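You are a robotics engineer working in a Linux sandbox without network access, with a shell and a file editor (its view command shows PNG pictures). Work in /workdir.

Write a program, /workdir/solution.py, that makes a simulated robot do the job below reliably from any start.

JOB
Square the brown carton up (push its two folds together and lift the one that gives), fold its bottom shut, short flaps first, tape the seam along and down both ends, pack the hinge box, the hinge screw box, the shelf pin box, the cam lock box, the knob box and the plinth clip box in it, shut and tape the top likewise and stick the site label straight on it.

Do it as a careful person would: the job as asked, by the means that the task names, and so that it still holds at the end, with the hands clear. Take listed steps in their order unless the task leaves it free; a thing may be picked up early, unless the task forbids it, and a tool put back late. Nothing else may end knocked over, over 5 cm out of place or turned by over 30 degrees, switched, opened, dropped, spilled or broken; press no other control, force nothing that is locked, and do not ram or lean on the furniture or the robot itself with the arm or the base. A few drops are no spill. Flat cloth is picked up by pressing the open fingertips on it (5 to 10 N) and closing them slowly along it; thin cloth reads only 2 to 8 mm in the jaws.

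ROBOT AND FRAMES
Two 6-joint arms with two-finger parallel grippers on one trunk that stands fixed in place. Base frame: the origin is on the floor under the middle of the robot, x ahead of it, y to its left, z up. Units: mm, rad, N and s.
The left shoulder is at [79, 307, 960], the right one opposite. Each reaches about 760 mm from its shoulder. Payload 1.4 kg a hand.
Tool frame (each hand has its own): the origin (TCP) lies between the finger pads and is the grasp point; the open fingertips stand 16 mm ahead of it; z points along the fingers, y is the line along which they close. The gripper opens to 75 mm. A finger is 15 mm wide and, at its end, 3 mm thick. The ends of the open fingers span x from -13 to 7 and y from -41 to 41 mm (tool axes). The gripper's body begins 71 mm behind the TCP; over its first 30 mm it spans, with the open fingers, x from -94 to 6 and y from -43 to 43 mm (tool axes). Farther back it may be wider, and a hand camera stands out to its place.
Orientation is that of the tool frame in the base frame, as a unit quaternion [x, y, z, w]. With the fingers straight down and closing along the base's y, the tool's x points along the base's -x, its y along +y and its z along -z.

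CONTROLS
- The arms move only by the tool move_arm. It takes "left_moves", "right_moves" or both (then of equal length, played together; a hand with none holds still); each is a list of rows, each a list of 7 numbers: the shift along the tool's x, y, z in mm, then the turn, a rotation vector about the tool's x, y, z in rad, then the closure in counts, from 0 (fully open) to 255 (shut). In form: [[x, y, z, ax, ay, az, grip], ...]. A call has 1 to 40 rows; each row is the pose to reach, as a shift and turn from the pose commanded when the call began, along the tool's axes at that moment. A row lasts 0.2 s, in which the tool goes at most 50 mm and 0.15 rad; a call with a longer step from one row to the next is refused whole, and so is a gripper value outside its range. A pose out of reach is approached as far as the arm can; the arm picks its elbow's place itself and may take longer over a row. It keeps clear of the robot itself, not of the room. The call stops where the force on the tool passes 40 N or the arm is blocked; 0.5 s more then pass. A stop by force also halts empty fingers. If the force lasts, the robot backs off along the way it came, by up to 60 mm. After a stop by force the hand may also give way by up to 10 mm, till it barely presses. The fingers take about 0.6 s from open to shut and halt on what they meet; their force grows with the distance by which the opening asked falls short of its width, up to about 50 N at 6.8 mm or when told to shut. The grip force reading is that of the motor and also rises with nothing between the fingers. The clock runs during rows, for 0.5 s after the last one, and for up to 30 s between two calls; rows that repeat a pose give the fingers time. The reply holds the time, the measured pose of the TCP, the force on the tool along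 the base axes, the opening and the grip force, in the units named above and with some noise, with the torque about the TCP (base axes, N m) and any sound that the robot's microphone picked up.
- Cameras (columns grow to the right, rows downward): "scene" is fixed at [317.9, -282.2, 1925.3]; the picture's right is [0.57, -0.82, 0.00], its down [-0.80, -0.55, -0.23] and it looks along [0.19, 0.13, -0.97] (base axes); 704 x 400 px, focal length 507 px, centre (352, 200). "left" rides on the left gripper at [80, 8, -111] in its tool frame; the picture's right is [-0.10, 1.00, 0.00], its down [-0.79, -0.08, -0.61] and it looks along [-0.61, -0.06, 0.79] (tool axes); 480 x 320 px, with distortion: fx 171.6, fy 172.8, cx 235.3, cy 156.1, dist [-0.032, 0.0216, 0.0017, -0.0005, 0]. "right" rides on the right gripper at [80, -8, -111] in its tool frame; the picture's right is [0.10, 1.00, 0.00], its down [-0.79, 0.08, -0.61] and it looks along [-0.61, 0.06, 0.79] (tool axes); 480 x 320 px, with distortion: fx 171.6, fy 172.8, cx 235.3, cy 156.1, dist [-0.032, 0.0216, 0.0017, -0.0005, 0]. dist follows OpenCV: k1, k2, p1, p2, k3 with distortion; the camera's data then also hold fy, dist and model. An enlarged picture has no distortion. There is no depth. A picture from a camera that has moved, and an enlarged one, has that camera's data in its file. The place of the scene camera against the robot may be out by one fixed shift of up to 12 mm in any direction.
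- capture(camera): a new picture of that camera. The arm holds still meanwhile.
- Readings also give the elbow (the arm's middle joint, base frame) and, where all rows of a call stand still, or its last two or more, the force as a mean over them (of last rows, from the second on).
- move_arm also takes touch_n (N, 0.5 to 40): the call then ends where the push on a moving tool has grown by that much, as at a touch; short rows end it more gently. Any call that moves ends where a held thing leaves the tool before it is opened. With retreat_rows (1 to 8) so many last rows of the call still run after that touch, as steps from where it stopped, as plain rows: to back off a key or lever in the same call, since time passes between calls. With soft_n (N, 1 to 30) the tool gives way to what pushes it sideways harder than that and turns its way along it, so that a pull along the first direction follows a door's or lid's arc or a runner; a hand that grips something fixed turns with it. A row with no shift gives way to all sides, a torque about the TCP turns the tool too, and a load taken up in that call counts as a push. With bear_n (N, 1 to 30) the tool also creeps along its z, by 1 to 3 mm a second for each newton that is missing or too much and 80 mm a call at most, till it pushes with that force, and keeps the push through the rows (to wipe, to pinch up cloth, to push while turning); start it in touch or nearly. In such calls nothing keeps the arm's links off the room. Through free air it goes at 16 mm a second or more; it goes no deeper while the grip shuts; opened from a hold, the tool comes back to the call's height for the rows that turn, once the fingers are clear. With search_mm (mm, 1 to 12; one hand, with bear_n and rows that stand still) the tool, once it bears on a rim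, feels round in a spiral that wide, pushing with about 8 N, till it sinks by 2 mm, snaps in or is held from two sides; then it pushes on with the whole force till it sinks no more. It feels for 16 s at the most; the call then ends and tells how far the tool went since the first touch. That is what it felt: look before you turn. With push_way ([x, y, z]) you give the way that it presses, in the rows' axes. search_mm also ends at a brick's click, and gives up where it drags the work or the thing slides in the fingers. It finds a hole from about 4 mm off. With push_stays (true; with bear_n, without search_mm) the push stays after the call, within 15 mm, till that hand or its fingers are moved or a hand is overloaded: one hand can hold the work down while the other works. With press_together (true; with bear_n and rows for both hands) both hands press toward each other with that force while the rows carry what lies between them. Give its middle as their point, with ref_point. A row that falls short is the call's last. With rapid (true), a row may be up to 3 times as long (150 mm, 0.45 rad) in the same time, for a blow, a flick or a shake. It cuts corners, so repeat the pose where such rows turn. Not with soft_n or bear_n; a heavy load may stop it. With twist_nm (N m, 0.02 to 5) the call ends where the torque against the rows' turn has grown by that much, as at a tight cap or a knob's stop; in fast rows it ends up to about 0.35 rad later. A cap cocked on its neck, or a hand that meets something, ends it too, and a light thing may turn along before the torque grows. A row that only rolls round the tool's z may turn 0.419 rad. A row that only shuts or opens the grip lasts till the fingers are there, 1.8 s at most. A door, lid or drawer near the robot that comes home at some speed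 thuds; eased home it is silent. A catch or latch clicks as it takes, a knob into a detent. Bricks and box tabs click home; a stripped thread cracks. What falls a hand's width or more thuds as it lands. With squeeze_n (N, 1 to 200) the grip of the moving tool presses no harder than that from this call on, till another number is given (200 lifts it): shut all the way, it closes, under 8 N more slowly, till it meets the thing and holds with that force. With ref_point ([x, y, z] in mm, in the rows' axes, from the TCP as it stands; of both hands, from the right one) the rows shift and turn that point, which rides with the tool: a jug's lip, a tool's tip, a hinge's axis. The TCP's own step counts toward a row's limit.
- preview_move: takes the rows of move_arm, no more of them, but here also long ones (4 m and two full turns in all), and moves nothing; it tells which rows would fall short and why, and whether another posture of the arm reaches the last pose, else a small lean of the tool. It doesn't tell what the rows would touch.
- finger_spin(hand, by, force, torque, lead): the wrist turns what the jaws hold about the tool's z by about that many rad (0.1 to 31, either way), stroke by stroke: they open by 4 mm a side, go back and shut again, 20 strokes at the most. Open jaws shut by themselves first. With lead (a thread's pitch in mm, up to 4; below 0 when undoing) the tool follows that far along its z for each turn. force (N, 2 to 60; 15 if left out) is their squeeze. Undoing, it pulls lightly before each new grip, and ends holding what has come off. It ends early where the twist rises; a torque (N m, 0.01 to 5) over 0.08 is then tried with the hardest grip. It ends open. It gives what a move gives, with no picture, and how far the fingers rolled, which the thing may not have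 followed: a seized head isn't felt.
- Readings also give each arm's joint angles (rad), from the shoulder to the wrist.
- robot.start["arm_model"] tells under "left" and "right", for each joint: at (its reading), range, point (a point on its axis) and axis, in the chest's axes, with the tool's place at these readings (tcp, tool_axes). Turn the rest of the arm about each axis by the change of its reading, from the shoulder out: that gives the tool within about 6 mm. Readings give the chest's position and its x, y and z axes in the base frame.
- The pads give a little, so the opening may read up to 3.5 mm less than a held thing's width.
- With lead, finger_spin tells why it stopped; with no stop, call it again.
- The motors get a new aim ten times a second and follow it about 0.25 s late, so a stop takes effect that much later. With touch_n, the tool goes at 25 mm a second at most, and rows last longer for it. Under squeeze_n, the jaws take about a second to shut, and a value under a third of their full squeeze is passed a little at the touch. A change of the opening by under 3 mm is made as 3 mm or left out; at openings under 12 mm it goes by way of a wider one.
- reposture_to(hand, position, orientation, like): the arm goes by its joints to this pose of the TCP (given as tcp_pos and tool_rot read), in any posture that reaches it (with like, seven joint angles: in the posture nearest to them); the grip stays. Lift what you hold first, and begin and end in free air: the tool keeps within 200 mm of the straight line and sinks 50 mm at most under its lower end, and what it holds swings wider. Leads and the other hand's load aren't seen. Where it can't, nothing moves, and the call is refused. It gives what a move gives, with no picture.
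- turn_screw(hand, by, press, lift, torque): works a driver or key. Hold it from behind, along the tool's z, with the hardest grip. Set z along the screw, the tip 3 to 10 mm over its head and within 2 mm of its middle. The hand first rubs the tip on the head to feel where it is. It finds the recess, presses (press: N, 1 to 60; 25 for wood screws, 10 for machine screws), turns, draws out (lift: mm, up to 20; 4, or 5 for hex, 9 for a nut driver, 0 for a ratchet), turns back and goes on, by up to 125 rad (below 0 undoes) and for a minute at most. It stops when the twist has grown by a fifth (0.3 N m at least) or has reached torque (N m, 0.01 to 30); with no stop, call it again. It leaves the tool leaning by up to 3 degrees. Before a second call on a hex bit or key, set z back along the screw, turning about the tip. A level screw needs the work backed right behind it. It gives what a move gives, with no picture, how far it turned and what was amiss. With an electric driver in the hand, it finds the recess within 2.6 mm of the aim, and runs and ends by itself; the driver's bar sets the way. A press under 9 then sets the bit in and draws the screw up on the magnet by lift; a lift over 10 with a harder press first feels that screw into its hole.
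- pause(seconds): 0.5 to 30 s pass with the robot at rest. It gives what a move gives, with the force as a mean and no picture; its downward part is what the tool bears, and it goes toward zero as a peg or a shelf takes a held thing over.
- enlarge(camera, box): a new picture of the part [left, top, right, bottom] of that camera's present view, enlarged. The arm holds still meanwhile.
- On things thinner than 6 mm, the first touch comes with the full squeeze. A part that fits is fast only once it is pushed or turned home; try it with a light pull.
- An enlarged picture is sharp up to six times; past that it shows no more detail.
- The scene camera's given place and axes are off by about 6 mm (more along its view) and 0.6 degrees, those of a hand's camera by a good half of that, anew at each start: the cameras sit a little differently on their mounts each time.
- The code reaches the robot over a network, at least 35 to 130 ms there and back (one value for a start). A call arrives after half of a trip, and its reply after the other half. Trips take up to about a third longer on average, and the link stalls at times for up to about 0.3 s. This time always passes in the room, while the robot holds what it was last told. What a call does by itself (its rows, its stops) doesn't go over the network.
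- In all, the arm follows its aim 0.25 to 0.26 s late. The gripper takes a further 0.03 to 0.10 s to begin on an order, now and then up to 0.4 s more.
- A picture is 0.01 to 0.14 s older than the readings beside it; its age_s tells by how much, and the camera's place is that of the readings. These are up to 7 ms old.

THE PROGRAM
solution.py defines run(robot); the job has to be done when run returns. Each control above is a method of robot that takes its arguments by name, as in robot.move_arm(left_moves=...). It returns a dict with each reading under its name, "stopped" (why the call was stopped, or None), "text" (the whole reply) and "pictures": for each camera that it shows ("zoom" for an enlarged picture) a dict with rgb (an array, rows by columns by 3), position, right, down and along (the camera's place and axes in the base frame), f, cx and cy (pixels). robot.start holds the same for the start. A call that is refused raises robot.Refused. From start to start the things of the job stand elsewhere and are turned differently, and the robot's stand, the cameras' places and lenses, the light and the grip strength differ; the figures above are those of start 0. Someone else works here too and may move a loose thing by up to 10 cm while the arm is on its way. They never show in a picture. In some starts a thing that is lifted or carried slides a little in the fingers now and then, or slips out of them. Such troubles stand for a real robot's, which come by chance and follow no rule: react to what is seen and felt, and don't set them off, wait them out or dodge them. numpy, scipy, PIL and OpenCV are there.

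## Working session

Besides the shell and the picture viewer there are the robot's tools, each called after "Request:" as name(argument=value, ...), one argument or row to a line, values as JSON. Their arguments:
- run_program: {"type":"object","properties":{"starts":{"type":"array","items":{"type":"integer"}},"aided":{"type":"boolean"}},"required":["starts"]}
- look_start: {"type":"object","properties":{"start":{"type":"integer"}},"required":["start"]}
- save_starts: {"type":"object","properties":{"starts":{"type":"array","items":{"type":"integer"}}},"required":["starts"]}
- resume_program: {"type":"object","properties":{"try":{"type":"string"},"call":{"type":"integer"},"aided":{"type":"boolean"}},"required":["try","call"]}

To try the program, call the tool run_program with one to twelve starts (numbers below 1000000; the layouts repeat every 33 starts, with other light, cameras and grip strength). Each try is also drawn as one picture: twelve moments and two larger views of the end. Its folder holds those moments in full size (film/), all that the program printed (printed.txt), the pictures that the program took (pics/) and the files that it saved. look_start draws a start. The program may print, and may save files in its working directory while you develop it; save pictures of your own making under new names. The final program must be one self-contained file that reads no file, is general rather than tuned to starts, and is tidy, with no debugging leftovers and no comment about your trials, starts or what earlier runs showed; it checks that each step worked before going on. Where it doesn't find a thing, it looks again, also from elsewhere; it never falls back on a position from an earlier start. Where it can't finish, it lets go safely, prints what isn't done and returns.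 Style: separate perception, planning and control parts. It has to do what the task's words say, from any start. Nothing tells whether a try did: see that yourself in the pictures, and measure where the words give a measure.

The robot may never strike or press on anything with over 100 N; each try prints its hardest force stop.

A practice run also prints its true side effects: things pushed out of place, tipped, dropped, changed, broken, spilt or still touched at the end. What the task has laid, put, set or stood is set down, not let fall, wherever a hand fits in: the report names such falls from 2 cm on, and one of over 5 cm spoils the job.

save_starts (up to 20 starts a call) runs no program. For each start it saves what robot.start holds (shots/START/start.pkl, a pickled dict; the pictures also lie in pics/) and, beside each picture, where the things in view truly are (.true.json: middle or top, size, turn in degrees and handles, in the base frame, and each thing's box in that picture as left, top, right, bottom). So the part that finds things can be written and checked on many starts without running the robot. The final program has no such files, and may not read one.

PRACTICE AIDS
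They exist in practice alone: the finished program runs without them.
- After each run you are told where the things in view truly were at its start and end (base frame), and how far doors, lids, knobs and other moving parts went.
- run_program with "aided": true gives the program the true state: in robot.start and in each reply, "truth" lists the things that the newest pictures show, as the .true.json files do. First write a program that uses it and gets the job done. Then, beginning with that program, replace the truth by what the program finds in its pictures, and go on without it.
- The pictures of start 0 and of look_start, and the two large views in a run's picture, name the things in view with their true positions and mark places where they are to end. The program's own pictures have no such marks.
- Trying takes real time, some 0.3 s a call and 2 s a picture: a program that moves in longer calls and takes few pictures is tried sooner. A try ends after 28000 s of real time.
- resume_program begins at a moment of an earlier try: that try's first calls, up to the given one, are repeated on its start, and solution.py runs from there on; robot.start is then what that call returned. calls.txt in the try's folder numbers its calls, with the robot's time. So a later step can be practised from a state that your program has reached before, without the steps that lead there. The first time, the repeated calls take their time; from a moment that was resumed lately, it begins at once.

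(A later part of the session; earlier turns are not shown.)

```bash
cd /workdir/dev && cat p_skills.py z_job.py
```

```text
# ======================================================================================
# Control: the steps of the job
# ======================================================================================

class Skill:
    """What all steps of the job have in common."""

    def __init__(self, job):
        self.job, self.rig, self.world, self.eyes, self.planner = job, job.rig, job.world, job.eyes, job.planner
        self.carton, self.gun, self.left, self.right = job.world.carton, job.world.gun, job.rig.left, job.rig.right

    def approach(self, thing, *manoeuvres, among_boxes=False):
        """Go to where the manoeuvres begin, look at the thing once more and shift them to match."""
        before, middle = thing.place, thing.corners().mean(0)
        log('plan', *map(dm, manoeuvres))  # dev
        if min(manoeuvre.ease for manoeuvre in manoeuvres) < 0:
            raise Trouble(f"the hands have no room to work on the {thing.name}")
        first, second = (self.rig.hands[side] for side in (manoeuvres[0].side, other(manoeuvres[0].side)))
        if not second.busy:
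            self.eyes.give_way(second, middle, manoeuvres[0].balls(first.arm))
        for manoeuvre in manoeuvres:
            self.rig.travel(self.rig.hands[manoeuvre.side], manoeuvre.outline()[0], self.world.blocks())
        stood = [hand.aim for hand in self.rig.hands.values()]
        self.eyes.find(thing)
        shift, angle = before.gap(thing.place)
        if shift > 12 or angle > 6 * DEG or stood != [hand.aim for hand in self.rig.hands.values()]:
            raise Trouble(f"the {thing.name} is not where it was")
        if among_boxes and self.eyes.boxes_moved():
            raise Trouble("a box is not where it was")
        return [each.varied(frame=thing.place @ before.inv() @ each.frame) for each in manoeuvres]

    def together(self, plans, speed, steps_of):
        self.rig.move(speed, settle=2, **{plan.side: steps_of(plan) for plan in plans})

    def look_at_carton(self, spread_doubt=1.0, flap_doubt=3.0, **expected):
        """Locate the carton, whose spread and flaps may differ by so many degrees from what is expected."""
        vars(self.carton).update(expected, doubt=np.append(spread_doubt, np.broadcast_to(flap_doubt, 4)) * DEG)
        self.eyes.find(self.carton)
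        self.carton.doubt = np.minimum(self.carton.doubt, 3 * DEG)
        carton_truth()  # dev

    def pinch(self, hand, step, squeeze, way_back):
        """Shut the fingers on a flap."""
        self.rig.move(20, settle=4, squeeze_n=squeeze, **{hand.side: step})
        if not 1.5 < hand.gap < 7:
            self.rig.move(100, **{hand.side: [40.0, 40.0, *way_back]})
            raise Trouble("the fingers missed the flap")

    def pick(self, thing, grasp, up):
        """Take hold of a thing and lift it; returns the grasp as it was made."""
        grasp, = self.approach(thing, grasp)
        hand = self.rig.hands[grasp.side]
        self.rig.move(120, settle=1, **{hand.side: grasp.at(0, grasp.opening)})
        self.rig.move(settle=4, squeeze_n=thing.SQUEEZE, **{hand.side: SHUT})
        if abs(hand.gap - thing.width) > 9:
            self.rig.move(**{hand.side: [grasp.opening] * 3 + grasp.outline()[:1]})
            raise Trouble(f"the fingers did not close on the {thing.name} as they should")
        thing.taken_from = thing.home
        hand.load, hand.busy, thing.loose = thing.load(grasp.grasp().inv()), True, False
        self.rig.move(70, **{hand.side: grasp.at(up, SHUT)})
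        st('lifted', [hand.side])  # dev
        return grasp

    def put(self, thing, grasp):
        """From above the grasp's frame: set the thing down there, rise and see that it lies there."""
        hand = self.rig.hands[grasp.side]
        self.rig.move(70, settle=2, **{hand.side: grasp.at(-1, SHUT)})
        hand.load, hand.busy, thing.loose, thing.place = Load(), False, True, grasp.frame
        self.rig.move(**{hand.side: [grasp.at(0, SHUT), *[grasp.opening] * 3, grasp.at(grasp.rise, grasp.opening)]})
        self.eyes.find(thing)

    def bring(self, thing, grasp):
        self.rig.travel(self.rig.hands[grasp.side], grasp.at(grasp.rise, SHUT), self.world.blocks())
        self.put(thing, grasp)


class Squarer(Skill):
    """Opens the flat carton into a square tube."""

    def __init__(self, job):
        super().__init__(job)
        self.height, self.push, self.good_enough = 8.5, 18.0, Planner.GOOD

    def square(self):
        while self.carton.spread < Carton.STILL_FLAT and self.make_room():
            pass
        anchor, fork, _ = self.planner.squaring()
        fork, anchor = self.approach(self.carton, fork, anchor, among_boxes=True)
        self.rig.move(80, left=anchor.landing(), right=fork.entry())
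        if self.carton.spread < Carton.STILL_FLAT:
            self.pop(anchor, fork)
        self.overbend(anchor, fork)
        self.look_at_carton(15)
        if self.carton.spread < 82 * DEG:
            raise Trouble("the carton springs back")

    def make_room(self):
        """Move the gun and the flat carton if the hands need it; True if the carton should be judged again."""
        gun_place, carton_place = self.planner.making_room(self.good_enough)
        if gun_place:
            self.job.taper.lay_gun(gun_place)
        if carton_place:
            self.slide(carton_place)
        self.good_enough /= 3
        return carton_place and self.good_enough > 0.04

    def slide(self, goal):
        plans = self.approach(self.carton, *self.planner.sliding(goal))
        self.together(plans, 60, lambda plan: [plan.at(0, 0), plan.at(0, 0, 6)])
        self.together(plans, 60, lambda plan: [plan.at(0, 0, 6, 1.7), plan.at(1, 0, 6, 2.3)])
        self.together(plans, 60, lambda plan: [plan.at(1, 0, 6), plan.at(1, 0), plan.at(1, 50)])
        self.look_at_carton(1, 0.5, place=goal)

    def bend(self, anchor, fork, spreads, **state):
        pushes = [max(0.0, fork.force(spread)[0] - 1.5) for spread in spreads]
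        self.rig.move(80, settle=2, left=[anchor.at(0, 0, push, 8, **state) for push in pushes],
                      right=[fork.on(spread, shifted=state.get("shifted", 0), down=1) for spread in spreads])

    def pop(self, anchor, fork):
        """Push the two folds together and lift the right one; what is felt sets the next attempt."""
        _, y, z = self.meet_fold(fork)
        self.rig.move(60, left=anchor.at(0, 0, 7, 9), right=fork.at(y, z, 9))
        flat = self.span()
        log('   flat', flat, fork.frame.inv() @ self.right.at @ Fork.PAD_END, fork.frame.inv() @ self.left.at @ TIP_CORNER)  # dev
        if flat > 385:
            self.rig.move(60, settle=5, left=[anchor.at(0, 0, push - 1, 10) for push in (9, self.push)],
                          right=[fork.at(y, z + 24, push, 0.5 - push / 18) for push in (9, self.push)])
        if self.span() < 380:
            self.height -= 1.5
            raise Trouble("a finger slipped over the fold")
        self.bend(anchor, fork, (20, 28, 36, 45))
        log('   span', flat - self.span())  # dev
        if not 7 < flat - self.span() < 32:
            self.height, self.push = self.height + 0.9, min(self.push + 4, 26)
            raise Trouble("the carton did not open")
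        vars(self.carton).update(vars(self.carton.opened(40 * DEG, 0)))

    def span(self):
        return np.linalg.norm(self.right.at @ Fork.PAD_END - self.left.at @ TIP_CORNER)

    def meet_fold(self, fork):
        """Feel for the table, then bring the fingertip against the end of the fold; returns where it is."""
        def tip_after(*points):
            self.rig.move(40, settle=2, right=[fork.at(*point) for point in points])
            return fork.frame.inv() @ self.right.at @ Fork.PAD_END

        wanted = tip_after((-306, 8), (-306, -3, 0, -3))[2] + self.height
        aimed = 2 * wanted - tip_after((-306, wanted), (-297, wanted))[2]
        return tip_after((-280, aimed))

    def overbend(self, anchor, fork):
        """Bend the walls well past square, since they spring back."""
        spread = max(75.0, self.carton.spread / DEG)
        self.bend(anchor, fork, np.linspace(self.carton.spread / DEG, spread, 5))
        fork = fork.seated(self.right.at, spread)
        vars(self.carton).update(vars(self.carton.opened(88 * DEG, fork.shift)))
        self.rig.move(60, left=anchor.shifting(), right=[fork.on(spread, 0.8, share, down=1) for share in (0, 0, 0.8, 1, 1)])
        self.bend(anchor, fork, (90, 100, 108), shifted=1, clear=1)
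        fork = fork.seated(self.right.at, 108)
        self.rig.move(150, left=[anchor.at(0, 0, 0, 5, 1, 1), *anchor.leaving()], right=fork.on(108, 0.4, 1, down=6))
        self.rig.move(80, settle=30, right=[fork.on(each, 0.4, 1, down=5) for each in (115, 123, 131, 139)])
        self.rig.move(80, right=[fork.on(each, 0, 1, off) for each, off in ((135, 0), (120, 0), (105, 2), (90, 8), (85, 50))])


class Turner(Skill):
    """Stands the carton up and lays it down."""

    def stand_up(self):
        plan, = self.approach(self.carton, self.planner.standing_up(self.carton), among_boxes=True)
        self.rig.move(100, right=plan.entry() + plan.hooking())
        self.pinch(self.right, plan.pinch(), 25, plan.hooking()[::-1] + plan.entry()[::-1])
        self.rig.move(120, settle=3, right=plan.carrying())
        self.rig.move(35, settle=2, right=plan.tipping())
        self.rig.move(80, right=plan.leaving())
        self.look_at_carton(8, 10, lying=False, place=plan.goal.stepped(StandUp.LANDING))

    def lay_down(self):
        plans = self.approach(self.carton, *self.planner.laying_down(), among_boxes=True)
        self.together(plans, 40, lambda plan: [plan.at(0, 0, off=12), plan.at(0, 0, off=-2), plan.at(0, 0, push=6)])
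        self.together(plans, 100, lambda plan: plan.lifting(6))
        st('hang'); peek()  # dev
        self.together(plans, 80, lambda plan: plan.lowering(6))
        st('lay'); peek()  # dev
        self.together(plans, 80, lambda plan: [plan.at(1, 90), plan.at(1, 90, off=40)])
        self.look_at_carton(2, 5, **vars(self.carton.laid_down(plans[0].goal)))


class Folder(Skill):
    """Folds the flaps of the end that faces up, the short ones first."""

    def fold(self):
        self.bend_short_flaps()
        self.tuck_left_flap()
        if self.carton.other_end_shut:
            self.crease_far_flap()
        else:
            self.crease()

    def plan(self, kind, flap, **given):
        return self.planner.suit(kind(self.carton.crease(flap), **given), self.carton)

    def bend_short_flaps(self):
        right, left = self.approach(self.carton, self.plan(RightFlap, Carton.RIGHT), self.plan(LeftFlap, Carton.LEFT))
        straddle = self.plan(Straddle, Carton.RIGHT, inward=1)
        log('plan', dm(straddle))  # dev
        self.rig.move(100, left=left.backing(), right=right.entry())
        self.pinch(self.right, right.on(0, 0, SHUT), 25, right.entry()[:1])
        self.rig.move(60, 0.4, right=right.bending())
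        self.rig.move(60, settle=3, right=right.pushing())
        st('right flap'); peek()  # dev
        self.rig.move(80, right=[*right.leaving(), *straddle.entry(), straddle.bracing()])
        st('braced'); peek()  # dev
        self.rig.move(100, left=left.rising())
        rows = left.folding()
        self.rig.move(60, settle=3, left=[left.at(*row) for row in rows], right=[straddle.bracing(row[2]) for row in rows])
        st('left flap'); peek()  # dev
        self.rig.move(100, left=left.leaving(), right=straddle.bracing())
        if not self.carton.other_end_shut:
            self.rig.move(30, settle=5, right=[straddle.at(*row) for row in Straddle.SQUEEZING[3:]])
            st('squeezed', ['right']); peek()  # dev
        self.rig.move(100, right=[straddle.at(*row) for row in Straddle.LEAVING])
        self.carton.flaps = vec(64, 64 if self.carton.other_end_shut else 82, 0, 0) * DEG
        self.look_at_carton(4, (10, 10, 3, 3))

    def tuck_left_flap(self):
        """Overbend the left flap so that it stays down by itself."""
        straddle, = self.approach(self.carton, self.plan(Straddle, Carton.LEFT, inward=-1))
        self.rig.move(80, right=[straddle.at(*row) for row in Straddle.SQUEEZING[:3]])
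        st('straddle', ['right']); peek()  # dev
        self.rig.move(30, settle=5, right=[straddle.at(*row) for row in Straddle.SQUEEZING[3:]])
        st('squeezed', ['right']); peek()  # dev
        self.rig.move(100, right=[straddle.at(*row) for row in Straddle.LEAVING])
        self.carton.flaps[Carton.LEFT] = 82 * DEG
        self.look_at_carton(4, (10, 3, 3, 3))

    def long_flap(self, which, end):
        inward = 1 if which == Carton.NEAR else -1
        return self.plan(LongFlap, which, inward=inward, start=self.carton.flaps[which] / DEG, end=end)

    def crease_far_flap(self):
        """The right hand keeps the right flap down till the far flap reaches over it."""
        hold, flap = self.approach(self.carton, self.plan(HoldDown, Carton.RIGHT), self.long_flap(Carton.FAR, 38))
        self.take_flap(flap)
        self.rig.move(60, settle=1, right=[hold.at(35), hold.at(0, 4)])
        st('held'); peek()  # dev
        self.rig.move(80, left=[flap.at(angle, down=10) for angle in np.linspace(flap.start, 45, 4)])
        st('far 45'); peek()  # dev
        self.rig.move(100, right=[hold.at(0), hold.at(100)])
        self.finish_crease(flap, 45)

    def crease(self):
        self.eyes.watch(self.right, self.carton.top().p)
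        flap, = self.approach(self.carton, self.long_flap(Carton.FAR, 38))
        self.take_flap(flap)
        self.finish_crease(flap, flap.start)

    def take_flap(self, flap):
        self.rig.move(100, left=flap.at(flap.start, 40))
        self.pinch(self.left, flap.at(flap.start), 35, flap.outline()[:1])
        self.rig.move(80, left=flap.at(flap.start, down=10))

    def finish_crease(self, flap, angle):
        self.rig.move(80, settle=3, left=[flap.at(each, down=10) for each in np.linspace(angle, 80, 7)])
        st('80', ['left']); peek()  # dev
        self.rig.move(80, left=[flap.at(each, down=down) for each, down in ((70, 8), (60, 5), (50, 2), (40, 0))])
        self.rig.move(100, left=[20.0, 20.0, flap.outline()[-1]])
        self.carton.flaps[[Carton.RIGHT, Carton.FAR]] = 84 * DEG, 40 * DEG
        self.look_at_carton(3, (3, 3, 10, 10))

    def shut(self):
        """Bring both long flaps down; the left hand stays pressing them."""
        clasp = self.planner.suit(Clasp(self.carton.top()), self.carton)
        clasp, flap = self.approach(self.carton, clasp, self.long_flap(Carton.NEAR, 72))
        self.take_flap(flap)
        self.rig.move(80, left=[flap.at(each, down=10) for each in np.linspace(flap.start, flap.end, 7)])
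        self.carton.flaps[Carton.NEAR] = 40 * DEG
        self.rig.move(60, settle=2, right=[clasp.at(*row) for row in ((48, 0), (32, 6), (17, 8))])
        st('clasp'); peek()  # dev
        self.rig.move(100, left=[flap.at(flap.end), 20.0, flap.outline()[-1]], right=clasp.at(17, 14))
        self.rig.move(60, settle=1, right=clasp.at(0, 19, 45))
        st('flat'); peek()  # dev
        self.right.busy = True
        self.look_at_carton(3, 2, flaps=np.full(4, math.pi / 2))
        press = Press(self.carton.top())
        self.rig.travel(self.left, press.at(40), self.world.blocks())
        self.rig.move(100, settle=1, left=[press.at(0), press.at(0, 19)], right=[clasp.at(0, force, 45) for force in (19, 0)])
        self.rig.move(right=clasp.at(60, 0, 45))
        self.left.busy, self.right.busy = True, False
        st('pressed', ['left']); peek()  # dev


class Taper(Skill):
    """Handles the tape gun."""

    def lay_gun(self, goal):
        carry = self.pick(self.gun, self.planner.carrying_gun(goal), 18).varied(frame=goal)
        self.rig.move(80, right=carry.at(18, SHUT))
        self.put(self.gun, carry)

    def park_gun(self):
        self.lay_gun(self.planner.gun_parking())

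    def lift_gun(self):
        return self.pick(self.gun, self.planner.holding_gun(self.gun.place), GunHold.rise)

    def tape(self):
        hold = self.job.persist(self.lift_gun, self.gun)
        stroke, = self.approach(self.carton, self.planner.suit(Stroke(self.carton.top(), grasp=hold.grasp()), self.carton))
        self.stroke(stroke, self.planner.suit(Steady(stroke.frame), self.carton, balls=stroke.balls(self.right.arm)))
        self.left.busy = False
        self.bring(self.gun, hold)
        self.look_at_carton(3, 5)

    def stroke(self, stroke, steady):
        log('plan', dm(steady))  # dev
        stroke = self.roll(stroke, (), Stroke.RISING, EY * Stroke.WALL_PUSH)
        stroke = self.roll(stroke, Stroke.FIRST_CORNER, Stroke.FIRST_HALF, -EZ * Stroke.TOP_PUSH)
        self.rig.move(120, settle=1, left=steady.entry())
        stroke = self.roll(stroke, None, Stroke.SECOND_HALF, -EZ * Stroke.TOP_PUSH)
        stroke = self.roll(stroke, Stroke.LAST_CORNER, Stroke.SINKING, -EY * Stroke.WALL_PUSH)
        self.rig.move(60, right=[stroke.at(*row) for row in Stroke.CUTTING])
        self.rig.move(100, right=[stroke.at(*row) for row in Stroke.LEAVING])
        self.rig.move(120, left=[steady.at(0), steady.at(60)])

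    def roll(self, stroke, lead, rows, force):
        """Go by the lead, if there is one, to a face and roll along it, trimming the aim of the soft arm.

        Returns the stroke shifted to where the face was felt.
        """
        way, trim = force / np.linalg.norm(force), np.zeros(3)
        if lead is not None:
            self.rig.move(60, right=[self.right.at, *(stroke.at(*row) for row in (*lead, rows[0]))])
        for row in rows:
            self.rig.move(60, right=stroke.at(*row, force, trim))
            error = stroke.roller(self.right.at) - (0, *row[:2])
            log('   roller', row, I(error), 'trim', I(trim), 'push', stroke.frame.R.T @ self.right.push(stroke.grasp.inv() @ Gun.ROLLER))  # dev
            stroke = stroke.varied(frame=stroke.frame.stepped(way * np.clip(error @ way, -8, 4)))
            trim = trim - 0.5 * (error - way * (error @ way))
        return stroke

    def inspect(self):
        top = self.carton.top()
        faces = {"left": top @ Pose.aimed((0, 122, -50), EY, EX), "right": top @ Pose.aimed((0, -122, -50), -EY, EX), "scene": top}
        for side in SIDES:
            self.eyes.watch(self.rig.hands[side], faces[side].p, distance=290)
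        out = []
        for camera, face in faces.items():
            points = plane_grid(face, (87, 122 if camera == "scene" else 50), 1)
            view = self.eyes.view(camera, points.reshape(-1, 3))
            out.append(sample(view.rgb, view.project(points)) * (1 - 0.5 * sample(view.hidden, view.project(points)))[..., None])
            vars(view).pop('tone', None); open(f'tape_{self.rig.robot.n}.pkl', 'wb').write(dumps((face, view)))
        cv2.imwrite(f'tape_{self.rig.robot.n}.png', np.vstack(out)[..., ::-1])


class Packer(Skill):
    """Puts the boxes into the carton."""

    def pack(self):
        while self.world.loose_boxes():
            self.pack_next()

    def pack_next(self):
        grasp, *laying = self.planner.next_box()
        if laying:
            idle = self.rig.hands[other(grasp.side)]
            self.eyes.give_way(idle, laying[0].frame.p, np.vstack([each.balls(self.rig.hands[grasp.side].arm) for each in (grasp, *laying)]))
            self.pick(grasp.box, grasp, grasp.rise)
            self.bring(grasp.box, *laying)
        else:
            self.stow(self.pick(grasp.box, grasp, grasp.rise))

    def stow(self, grasp):
        box, opening = grasp.box, grasp.box.width + 6
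        stow, = self.approach(self.carton, self.planner.stowing(grasp))
        self.rig.move(120, right=stow.at(45, SHUT))
        self.rig.move(50, settle=1, right=stow.at(-3, SHUT))
        st('down', ['right']); log('   off', stow.frame.R.T @ (self.right.at.p - stow.at(0, SHUT).pose.p))  # dev
        self.right.load, self.right.busy = Load(), False
        self.rig.move(120, right=[stow.at(0, SHUT), *[opening] * 3, stow.at(45, opening), stow.above(opening)])
        box.place = stow.frame @ stow.slot
        self.carton.contents += (box,)
        view = self.eyes.view("right")
        cv2.imwrite(f'peek_{self.rig.robot.n:04d}.jpg', overlay(view, self.carton.contents)); t = self.rig.robot.truth.get(box.name)  # dev
        log('   missing', box.missing_from(view), 'slot', I(box.place.p), round(box.place.yaw / DEG), t and (t['centre'], t['yaw'], t.get('tilt'))); carton_truth()  # dev


class Job:
    def __init__(self, robot):
        self.rig, self.world = Rig(robot), World()
        self.eyes = Lookout(self.rig, self.world)
        self.planner = Planner({side: hand.arm for side, hand in self.rig.hands.items()}, self.world)
        self.equip()

    def equip(self):
        self.squarer, self.turner, self.taper = Squarer(self), Turner(self), Taper(self)
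        self.folder, self.packer = Folder(self), Packer(self)

    def persist(self, step, *things, attempts=4):
        """Do a step; after a trouble let go, look at the things again and have another go."""
        hands = [hand for hand in self.rig.hands.values() if not hand.busy]
        for left in reversed(range(attempts)):
            try:
                return step()
            except Trouble as trouble:
                log('TROUBLE', trouble)  # dev
                self.rig.let_go(hands)
                if not left:
                    raise
                print(f"Trying again, since {trouble}.")
                for thing in things:
                    thing.loose = True
                    self.eyes.find(thing)

    def square(self):
        self.persist(self.squarer.square, self.world.carton, attempts=7)

    def stand_up(self):
        self.persist(self.turner.stand_up, self.world.carton)

    def park_gun(self):
        self.persist(self.taper.park_gun, self.world.gun)
```

```bash
cd /workdir/dev && cat a_geometry.py m_rig.py n_lookout.py devtools.py
```

```text
import collections
import contextlib
import copy
import functools
import itertools
import math
import re

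import cv2
import numpy as np
from scipy import ndimage, spatial
from scipy.spatial.transform import Rotation

# ======================================================================================
# Geometry (mm, rad)
# ======================================================================================

EX, EY, EZ = np.eye(3)
SIDES = ("left", "right")
DEG = math.pi / 180
OPEN, SHUT = 75.0, 0.0
TIP, TIP_CORNER, NO_FORCE = np.array([(0, 0, 16), (7, 0, 16), (0, 0, 0)], float)


class Trouble(Exception):
    """A step that could not be done or did not work."""


def vec(*values):
    return np.array(values, float)


def unit(v):
    v = np.asarray(v, float)
    return v / np.linalg.norm(v)


def turn(axis, angle):
    """Rotation matrix for an angle about an axis."""
    return spun(unit(axis) * angle)


def spun(vector):
    """Rotation matrix for a rotation vector."""
    return cv2.Rodrigues(np.asarray(vector, float))[0]


def rotvec(matrix):
    return Rotation.from_matrix(matrix).as_rotvec()


def wrap(angle, period=2 * math.pi):
    return (angle + period / 2) % period - period / 2


def other(side):
    return "left" if side == "right" else "right"


class Pose:
    """A rigid frame: origin p and axes R (columns)."""

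    def __init__(self, p=(0, 0, 0), R=np.eye(3)):
        self.p = np.array(p, float)
        self.R = np.array(R, float)

    @staticmethod
    def flat(x, y, z, yaw):
        return Pose((x, y, z), turn(EZ, yaw))

    @staticmethod
    def aimed(p, z, x):
        """Frame at p with the given z axis and its x axis as near to x as may be."""
        z = unit(z)
        x = unit(np.asarray(x, float) - z * np.dot(x, z))
        return Pose(p, np.column_stack([x, np.cross(z, x), z]))

    def __matmul__(self, thing):
        if isinstance(thing, Pose):
            return Pose(self.p + self.R @ thing.p, self.R @ thing.R)
        return np.asarray(thing, float) @ self.R.T + self.p

    def inv(self):
        return Pose(-self.R.T @ self.p, self.R.T)

    def moved(self, shift):
        """Shifted along the axes of the parent frame."""
        return Pose(self.p + np.asarray(shift, float), self.R)

    def stepped(self, shift):
        """Shifted along its own axes."""
        return Pose(self @ shift, self.R)

    def swung(self, point, axis, angle):
        """Turned about a line of the parent frame."""
        R = turn(axis, angle)
        return Pose(point + R @ (self.p - point), R @ self.R)

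    def toward(self, goal, share):
        step = spun(rotvec(self.R.T @ goal.R) * share)
        return Pose(self.p + (goal.p - self.p) * share, self.R @ step)

    def gap(self, goal):
        """Distance and angle to another frame."""
        return np.linalg.norm(goal.p - self.p), np.linalg.norm(rotvec(self.R.T @ goal.R))

    @property
    def yaw(self):
        return math.atan2(self.R[1, 0], self.R[0, 0])


def facing(point, heading, pitch, roll=0.0, lean=0.0, part=(0, 0, 0)):
    """The pose that brings a part of a hand to a point; the angles are in degrees.

    At pitch 90 the fingers point down, at roll 0 the camera is underneath, and the lean is a last
    turn about the x axis.
    """
    level = Pose.aimed(point, EX, -EZ).R @ turn(EZ, roll * DEG)
    axes = turn(EX, lean * DEG) @ turn(EZ, heading * DEG) @ turn(EY, pitch * DEG) @ level
    return Pose(point, axes).stepped(np.negative(part))


def ring(radius, count=12):
    angles = np.arange(count) * 2 * math.pi / count
    return radius * np.column_stack([np.cos(angles), np.sin(angles), np.zeros(count)])


def cuboid(low, high):
    return np.array(list(itertools.product(*zip(low, high))), float)


# ======================================================================================
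# Control: the robot's calls in terms of real poses in the base frame
# ======================================================================================

class Hand:
    """What one hand was told and what it reads."""

    def __init__(self, side):
        self.side, self.arm = side, Arm(side)
        self.read = self.told = self.aim = self.gap = None
        self.opening, self.load, self.in_step, self.busy = OPEN, Load(), False, False

    @property
    def at(self):
        return self.arm.real(self.read)

    def push(self, part=TIP):
        """The force that a part of the hand exerts, judged by how far the soft arm is held off its aim."""
        return self.arm.push(self.read, self.told, part, self.load)

    def shape(self):
        """Balls that cover the hand and its load, in the tool frame."""
        return np.vstack([hand_balls(self.gap), self.load.balls])

    def balls(self):
        return arm_balls(self.arm, self.arm.joints(self.read) + self.arm.offsets, self.shape())


class Rig:
    """Turns paths of the hands into the robot's calls."""

    ROW_TIME = 0.2

    def __init__(self, robot):
        self.robot, self.heard = robot, []
        self.hands = {side: Hand(side) for side in SIDES}
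        self.left, self.right = self.hands.values()
        self.note(robot.start)
        for hand in self.hands.values():
            hand.told = hand.aim = hand.read

    def note(self, reply):
        for side, hand in self.hands.items():
            hand.read = Pose(reply[side + "_tcp_pos"], Rotation.from_quat(reply[side + "_tool_rot"]).as_matrix())
            hand.gap = reply[side + "_finger_gap"]
        for sounds in re.findall("heard: (.*)", reply["text"]):
            self.heard += sounds.split(", ")
        return reply

    def move(self, speed=200.0, spin=0.6, settle=0, left=None, right=None, **options):
        """Go through waypoints, each a step, a pose or an opening."""
        paths = {hand: self._waypoints(hand, path)
                 for hand, path in ((self.left, left), (self.right, right)) if path is not None}
        rows = self._rows(paths, speed, spin)
        for hand in rows:
            rows[hand] += rows[hand][-1:] * settle
            allowed = min(-0.03, hand.arm.room(hand.aim) - 0.01)
            if any(hand.arm.room(pose) < max(allowed, -0.5) for pose, _ in rows[hand]):
                raise Trouble(f"the {hand.side} hand cannot reach that far")
        while any(rows.values()):
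            count = min(self._rows_in_one_call(hand, rows[hand]) for hand in rows)
            done = self._play({hand: rows[hand][:count] for hand in rows}, options)
            rows = {hand: rows[hand][done:] for hand in rows}

    @staticmethod
    def _waypoints(hand, path):
        points = [(hand.aim, hand.opening)]
        for goal in path if isinstance(path, list) else [path]:
            aim, opening = points[-1]
            if isinstance(goal, (Pose, Step)):
                step = Step(goal) if isinstance(goal, Pose) else goal
                aim, goal = hand.arm.aim(step, hand.load), step.opening
            points.append((aim, opening if goal is None else goal))
        return points

    def _rows(self, paths, speed, spin):
        """Cut the hands' paths into rows of equal time, keeping the hands in step."""
        count = max(map(len, paths.values()))
        paths = {hand: path + path[-1:] * (count - len(path)) for hand, path in paths.items()}
        times = [0.0]
        for k in range(1, count):
            gaps = np.array([path[k - 1][0].gap(path[k][0]) for path in paths.values()])
            needed = (gaps / (speed, spin)).max() / self.ROW_TIME
            times.append(times[-1] + (needed if needed > 1e-6 else 1.0))
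        rows = {hand: [] for hand in paths}
        for place in np.interp(np.linspace(0, times[-1], math.ceil(times[-1]) + 1)[1:], times, range(count)):
            k = max(1, math.ceil(place - 1e-9))
            for hand, path in paths.items():
                rows[hand].append((path[k - 1][0].toward(path[k][0], place - k + 1), path[k][1]))
        return rows

    @staticmethod
    def _rows_in_one_call(hand, rows):
        for count, (pose, _) in enumerate(rows[:40]):
            if hand.aim.gap(pose)[1] > 2.0:
                return count
        return min(40, len(rows))

    def _play(self, rows, options):
        """One call; returns the number of rows that it did."""
        told = {hand: [hand.arm.reading(pose) for pose, _ in steps] for hand, steps in rows.items()}
        moves = {}
        for hand, steps in rows.items():
            shifts = [hand.told.inv() @ pose for pose in told[hand]]
            moves[hand.side + "_moves"] = [[*shift.p.tolist(), *rotvec(shift.R).tolist(), self._closure(opening)]
                                           for shift, (_, opening) in zip(shifts, steps)]
        try:
            reply = self.note(self.robot.move_arm(**moves, **options))
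        except self.robot.Refused as refusal:
            raise Trouble(f"a move was refused: {refusal}") from refusal
        news = " ".join(line for line in reply["text"].split("\n") if re.search("^stopped in|out of reach", line))
        last_row = re.search(r"row (\d+)", news)
        done = min(int(last_row[1]) if last_row else math.inf, *map(len, rows.values()))
        for hand, steps in rows.items():
            (hand.aim, hand.opening), hand.told = steps[done - 1], told[hand][done - 1]
        if reply["stopped"] or news:
            stopped = [self.hands[side] for side in re.findall("(left|right) hand", news)] or rows
            for hand in stopped:
                hand.told, hand.aim, hand.in_step = hand.read, hand.at, False
            if "left the tool" not in news or any(hand.load.weight for hand in stopped):
                raise Trouble(news or reply["stopped"])
        return done

    @staticmethod
    def _closure(opening):
        return round(255 * (1 - min(max(opening / OPEN, 0), 1)))

    def travel(self, hand, step, blocks, speed=220.0):
        """Go through free air to a step, round the blocks and the other arm."""
        opening = hand.opening if step.opening is None else step.opening
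        shape = hand.shape() if opening == hand.opening else np.vstack([hand.shape(), hand_balls(opening)])
        obstacles = Obstacles(blocks, self.hands[other(hand.side)].balls())
        way = plan_way(hand.arm, hand.at, step.pose, shape, obstacles, 25.0)
        if way is None:
            raise Trouble(f"there is no free way for the {hand.side} hand")
        self.move(speed, **{hand.side: [Step(pose, opening) for pose in way]})
        self.get_in_step(hand)

    def let_go(self, hands):
        """Stop pushing, open the fingers that hold something and back off along them."""
        for hand in hands:
            hand.load, hand.busy = Load(), False
        with contextlib.suppress(Trouble):
            self.move(**{hand.side: hand.at for hand in hands})
        for hand in hands:
            opening = min(hand.gap + 20, OPEN) if hand.gap > hand.opening + 1 else hand.opening
            ways = [hand.at.stepped((0, 0, -back)).moved(EZ * up) for back, up in ((55, 15), (55, 0), (25, 0), (0, 25), (0, 0))]
            with contextlib.suppress(Trouble):
                way = next((way for way in ways if hand.arm.room(way) > 0.02), hand.at)
                self.move(100, **{hand.side: [opening, opening, way]})

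    def get_in_step(self, hand):
        """After a stop the robot's own aim is only roughly known; a move by the joints sets it anew."""
        if not hand.in_step:
            with contextlib.suppress(self.robot.Refused):
                self.note(self.robot.reposture_to(hand=hand.side, position=hand.told.p.tolist(),
                                                  orientation=Rotation.from_matrix(hand.told.R).as_quat().tolist()))
                hand.in_step = True


# ======================================================================================
# Control: looking
# ======================================================================================

class Lookout:
    """Takes the pictures and keeps the world up to date with them."""

    ASIDE = {"left": (75, -15, 115, 65, 0, 0), "right": (-100, -15, 115, 65, 0, 0)}
    SURVEY_POSTURES = {
        "left": ((-5, 10, 100, 10, -45, 105), (-60, 0, 145, 15, 50, 100), (-10, -10, 90, 75, 0, 15),
                 (-30, 10, 70, 80, -20, -15), (-35, -10, 100, 55, -20, -55), (-50, 10, 105, 15, 5, -100),
                 (-15, 10, 130, -15, -50, -95), (20, 0, 120, 80, -50, -105)),
        "right": ((-70, 10, 115, 55, 60, 95), (-25, -10, 145, 65, 65, 85), (-5, 10, 135, -30, 70, 100),
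                  (55, -10, 130, 20, -15, 65), (15, 10, 100, 45, 0, -10), (75, -5, 145, 75, -65, -55),
                  (55, 10, 90, 70, -20, -105), (-5, -5, 125, -15, 60, -85))}
    ANY_YAW, SLIGHT_YAW = np.arange(0, 180, 15) * DEG, np.arange(-48, 49, 8) * DEG

    def __init__(self, rig, world):
        self.rig, self.world, self.drift, self.whites = rig, world, Pose(), {}
        self.wide = {camera: View(picture, camera) for camera, picture in rig.robot.start["pictures"].items()}
        self.seats = {side: hand.read.inv() @ self.wide[side].told for side, hand in rig.hands.items()}

    def whole(self, camera):
        """The camera's whole view as it is placed now, without a new picture."""
        wide = self.wide[camera]
        wide.pose = self.rig.hands[camera].at @ self.seats[camera] if camera in SIDES else self.drift @ wide.told
        return wide

    def view(self, camera, points=None):
        """A new picture of the part of a camera's view that holds these points."""
        wide, hand = self.whole(camera), self.rig.hands.get(camera)
        box = (0, 0, *wide.size) if points is None else wide.box_round(points)
        reply = self.rig.robot.enlarge(camera=camera, box=[int(value) for value in box])
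        view = View(reply["pictures"]["zoom"], camera, hand and hand.read)
        view.pose = hand.arm.camera(hand.read, view.told)[0] if hand else self.drift @ view.told
        view.white = self.whites.get(camera, view.white)
        for each in self.rig.hands.values():
            parts = arm_parts(each.arm, each.arm.joints(each.read) + each.arm.offsets, each.at, each.gap)
            view.hide(parts[:3] if each is hand else parts + [placed(each.at, each.load.balls)])
        return view

    def region(self, centre, half, height):
        return cuboid((-half[0], -half[1], 0), (*half, height)) + centre

    def step_aside(self, hand):
        self.rig.travel(hand, Step(hand.arm.chain(vec(*self.ASIDE[hand.side]) * DEG)[1]), self.world.blocks())

    def shows(self, camera, point):
        wide = self.whole(camera)
        return (wide.pose.inv() @ point)[2] > 60 and np.all(np.abs(wide.project(point) / wide.size - 0.5) < 0.5)

    def views_of(self, thing, reach):
        """New pictures of a thing and its surroundings from each camera that has it in view."""
        corners = thing.corners()
        points = cuboid(corners.min(0) - (reach, reach, 0), corners.max(0) + (reach, reach, 0))
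        views = [self.view(camera, points) for camera in self.wide if self.shows(camera, points.mean(0))]
        return views if thing is self.world.carton else [self.screened(view, points.mean(0)) for view in views]

    def screened(self, view, point):
        """The view, with those of the carton's panels marked that stand before a point."""
        for screen in self.world.carton.screens(view.pose.p, point):
            fill_hull(view.hidden, view.project(screen))
        return view

    def find(self, thing):
        """Locate a thing anew: where it was, then farther round, then with the hands looking from elsewhere."""
        corners, place = thing.corners(), thing.place
        if thing.locate(self.views_of(thing, 30), place.p, (25, 25), place.yaw + vec(0, -6, 6) * DEG):
            return
        for stage in range(3):
            for hand in self.rig.hands.values():
                if stage and not hand.busy:
                    self.watch(hand, corners.mean(0), distance=200 + 90 * stage)
            if thing.locate(self.views_of(thing, 140), place.p, (140, 140), place.yaw + thing.turns):
                return
        raise Trouble(f"the {thing.name} is not to be seen")

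    def watch(self, hand, point, taken=np.zeros((0, 4)), **given):
        """Take a hand to where its camera sees a point, clear of the balls that are taken; False if there is no room."""
        glance, blocks = Glance(Pose(point), side=hand.side, camera=self.seats[hand.side], **given), self.world.blocks()
        taken = np.vstack([taken, self.rig.hands[other(hand.side)].balls()]) + (0, 0, 0, 35)
        glance = glance.suited({hand.side: hand.arm}, Obstacles(blocks, taken))
        if glance.ease > 0.2:
            self.rig.travel(hand, Step(glance.outline()[0].pose), blocks)
        return glance.ease > 0.2

    def give_way(self, hand, point, taken):
        """Take an idle hand out of the room that the other arm needs, if possible to where it sees a point."""
        if Obstacles(self.world.STAND[1:2], taken).gaps(hand.balls()).min() < 35 and not self.watch(hand, point, taken):
            self.step_aside(hand)

    def boxes_moved(self):
        """Look from above whether the loose boxes are still where they were, and find those that are not."""
        boxes = self.world.loose_boxes()
        view = boxes and self.view("scene", np.vstack([box.corners() + shift for box in boxes for shift in (-20, 20)]))
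        moved = [box for box in boxes if box.missing_from(self.screened(view, box.place.p))]
        for box in moved:
            self.find(box)
        return bool(moved)

    def searches(self):
        """For each thing, the middle and half size of the part of the table to search, and its yaws."""
        world, z = self.world, self.world.height
        searches = {box: (vec(480, 140, z), (290, 300), self.ANY_YAW) for box in world.boxes}
        searches[world.carton] = (vec(460, -280, z), (200, 220), self.SLIGHT_YAW)
        searches[world.gun] = (vec(500, -610, z), (220, 200), self.SLIGHT_YAW)
        searches[world.label] = (vec(620, 60, z), (180, 220), self.SLIGHT_YAW)
        searches[world.card] = (vec(700, -220, z), (250, 250), self.SLIGHT_YAW / 2)
        return searches

    def survey(self):
        """Look at the table from above and from both hands, calibrate, and locate everything."""
        rig, world = self.rig, self.world
        for hand in (rig.right, rig.left):
            self.step_aside(hand)
        self.whites["scene"] = table_colour([self.view("scene")], world.height)
        overviews = [self.view("scene", self.region((x, y, world.height), half, 60))
                     for x, y, half in ((480, 140, (270, 270)), (480, -400, (280, 370)), (740, -220, (260, 400)))]
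        close = {side: self.tour(hand) for side, hand in rig.hands.items()}
        self.make_out(overviews + close["left"] + close["right"])
        for hand in rig.hands.values():
            hand.aim = hand.arm.real(hand.told)
        world.surveyed = True

    def tour(self, hand):
        """Pictures of the table from a hand in a round of postures."""
        views = []
        for posture in self.SURVEY_POSTURES[hand.side]:
            self.rig.travel(hand, Step(hand.arm.chain(vec(*posture) * DEG)[1]), self.world.blocks())
            self.rig.note(self.rig.robot.pause(seconds=0.5))
            views.append(self.view(hand.side))
        self.step_aside(hand)
        self.whites[hand.side] = table_colour(views, self.world.height)
        for view in views:
            view.white = self.whites[hand.side]
        return views

    def make_out(self, views):
        """Calibrate on the plainest things, find the others, and calibrate again on all of them."""
        world, searches = self.world, self.searches()
        arms = {side: hand.arm for side, hand in self.rig.hands.items()}
        *bright_boxes, dark_box = sorted(world.boxes, key=lambda box: "black" in box.colours)
        plainest = [thing for thing in (world.carton, *bright_boxes) if thing.spot(views, *searches[thing])]
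        first = Calibration(arms, views, plainest)
        first.solve((75, 20))
        world.height = first.height
        for thing in (world.carton, world.gun, world.label, *world.boxes):
            if thing is dark_box:
                dark_box.lookalikes = [world.label.place @ cuboid(*Label.FEEDER)]
            if not thing.spot(views, *self.searches()[thing]):
                raise Trouble(f"the {thing.name} is nowhere to be seen")
        final = Calibration(arms, views, [world.carton, world.gun, world.label, *world.boxes], first)
        if min(final.solve((25,)).values()) < 5:
            raise Trouble("the cameras do not agree on what lies on the table")
        self.drift, world.height = final.drift, final.height
        world.card.spot(views, *self.searches()[world.card])
        world.edge = table_edge(views, world.height, world.things())


# ---------------- development aids (not part of the final program) ----------------
import pickle, json, time, sys, io, zlib
np.set_printoptions(precision=1, suppress=True, linewidth=170)
_LOG = []; DRY = False; STRICT = False; _G = globals()
def log(*a):
    _LOG.append(' '.join(f'{x:.2f}' if isinstance(x, float) else str(x) for x in a))
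    with open('log.txt', 'w') as f: f.write('\n'.join(_LOG) + '\n')
def I(v): return ','.join(str(int(round(x))) for x in v)

class Spy:
    def __init__(self, robot, n0=0):
        self._r = robot; self.n = n0; self.Refused = robot.Refused; self.start = robot.start
        self.truth = {t['name']: t for t in robot.start.get('truth', [])}; self.fresh = list(self.truth); self.clock = 0
    def __getattr__(self, name):
        f = getattr(self._r, name)
        def call(**k):
            r = f(**k); self.n += 1
            self.clock = r.get('clock', self.clock)
            if r.get('truth'):
                self.truth.update({t['name']: t for t in r['truth']}); self.fresh = [t['name'] for t in r['truth']]
            extra = [l for l in r['text'].split('\n') if not l.startswith(('clock', 'left_', 'right_', 'chest', 'taken', 'left joints', 'right joints', 'stops so far'))]
            if extra and name not in ('enlarge',): log('   !!', self.n, ' | '.join(extra).replace('; the commanded pose is now the measured one','').replace(', approached as far as the arm can',''))
            if r.get('stopped') and STRICT: raise RuntimeError(r['stopped'])
            return r
        return call

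class _P(pickle.Pickler):
    def persistent_id(self, o):
        if isinstance(o, type) and _G.get(o.__name__) is o and o.__name__ != 'Rotation': return o.__name__
        if isinstance(o, Spy): return 'ROBOT'
def dumps(o):
    b = io.BytesIO(); _P(b).dump(o); return zlib.compress(b.getvalue(), 3)
def loads(b, robot=None):
    class U(pickle.Unpickler):
        def persistent_load(self, k): return robot if k == 'ROBOT' else _G[k]
    return U(io.BytesIO(zlib.decompress(b))).load()

def checkpoint(job, name):
    job.rig.note(job.rig.robot.pause(seconds=0.5))
    for v in job.eyes.wide.values(): v.rgb = None
    with open(f'cp_{name}.pkl', 'wb') as f: f.write(dumps((job.rig.robot.n, job)))
    log('== checkpoint', name, 'call', job.rig.robot.n, f't{job.rig.robot.clock:.0f}')

def begin(robot):
    spy = Spy(robot)
    if not RESUME: job = Job(spy)
    else:
        spy.n, job = min((loads(b, spy) for b in RESUME), key=lambda c: sum(math.dist(h.read.p, robot.start[s + '_tcp_pos']) for s, h in c[1].rig.hands.items())); job.equip(); job.world.boxes.sort(key=lambda b: [k[0] for k in Box.KINDS].index(b.name))
    _G['JOB'] = job
    return job

def st(tag, sides=SIDES):
    rig = JOB.rig
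    log(f'[{rig.robot.n}] {tag}', *[f'| {s[0]} tip {I(h.at @ TIP)} lag {I(h.at.p - h.aim.p)} push {I(h.push())} g{h.gap:.1f}' for s, h in rig.hands.items() if s in sides])

def zoom(centre, radius, camera='scene'):
    v = JOB.eyes.whole(camera); c = np.array(centre, float)
    return JOB.eyes.view(camera, [c + v.pose.R[:, 1] * radius, c - v.pose.R[:, 1] * radius])

def carton_truth():
    r = JOB.rig.robot; T = r.truth; out = []
    for n in sorted(r.fresh):
        t = T[n]
        if n == 'brown carton': out.append(f"carton {I(t['centre'])} yaw {t['yaw']} tilt {t['tilt']}")
        elif 'carton' in n and 'now' in t and (abs(t['now']) > 1.5): out.append(''.join(w[0] for w in n.split()[2:]) + f" {t['now']:.0f}")
    if out: log('    truth:', ', '.join(out))

def why(P, m, *touched, balls=None):
    arm = P.arms[m.side]; w = P.world; worst = (9, '')
    groups = {'table': w.blocks()[:1], 'stand': list(w.STAND), **{t.name[:6]: t.blocks() for t in w.things() if t.name not in [x.name for x in touched]}}
    for k, s in enumerate(m.outline()):
        r = arm.room(s.pose); q = arm.joints(s.pose)
        worst = min(worst, (r / 12 / DEG, f'step{k} joints {None if q is None else I(q / DEG)}'))
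        if q is None: continue
        worst = min(worst, (arm.room(arm.aim(s, m.load())) / 6 / DEG, f'step{k} aim'))
        B = arm_balls(arm, q, np.vstack([hand_balls(s.opening), m.load().balls])); want = wanted_gaps(B)
        for n, b in groups.items():
            g = Obstacles(b).gaps(B); i = np.argmin(g / want); worst = min(worst, (g[i] / want[i], f'step{k} ball{i} {n} {g[i]:.0f}mm'))
        if balls is not None:
            g = Obstacles(w.STAND[:1], balls).gaps(B); i = np.argmin(g / want); worst = min(worst, (g[i] / want[i] + 1e-6, f'step{k} ball{i} balls {g[i]:.0f}mm'))
    return worst[1]
def dm(m): return type(m).__name__ + '(' + ' '.join(f'{getattr(m, k)}' for k in m.choices) + f') {m.ease:.2f}'

PEEK = True; SAVE = True
def peek(centre=None, radius=230):
    if PEEK and not DRY:
        c = JOB.world.carton; v = zoom(c.place.p + (0, 0, 100) if centre is None else centre, radius); carton_truth()
        cv2.imwrite(f'peek_{JOB.rig.robot.n:04d}.jpg', v.rgb[..., ::-1])
def overlay(v,things=(),scale=1.0,hid=True):
    im=v.rgb[...,::-1].copy()
    if hid: im[v.hidden>0.5]=(im[v.hidden>0.5]*0.7+np.array([70,0,70])).clip(0,255)
    for t in things:
        if t.place:
            for s in t.solids():
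                p=v.project(t.place@s)
                if np.abs(p).max()<5000: cv2.polylines(im,[cv2.convexHull((p*8).round().astype(np.int32))],True,(0,255,0),1,cv2.LINE_AA,3)
    return cv2.resize(im,None,fx=scale,fy=scale,interpolation=cv2.INTER_AREA)
def seen(t, was, views, last, fits):
    extra = f' spread {t.spread / DEG:.0f} flaps {I(t.flaps / DEG)}' if isinstance(t, Carton) else ''
    text = f'  saw {t.name} by {"".join(v.camera[0] for v in views)} {last} ' + (f'at {I(t.place.p[:2])}/{t.place.yaw / DEG:.0f} moved {I(t.place.p[:2] - was.p[:2])}/{(t.place.yaw - was.yaw) / DEG:.1f}{extra}' if fits else 'FAILED')
    if 'JOB' not in _G: return print(text)
    n = JOB.rig.robot.n; log(f'[{n}]' + text)
    if SAVE:
        cv2.imwrite(f'saw_{n:04d}.jpg', np.hstack([overlay(v, [t], 320 / v.size[1]) for v in views]))
        slim = [copy.copy(v) for v in views]
        for v in slim: vars(v).pop('tone', None)
        open(f'saw_{n:04d}.pkl', 'wb').write(dumps((t.supposed(place=was), slim)))
def stages(robot, *names):
    job = begin(robot)
    try:
        for name in names:
            eval('job.' + name); checkpoint(job, re.sub(r'\W', '', name.split('.')[-1].replace(' ', '2')))
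    except Trouble as e: log('TROUBLE', e)
```

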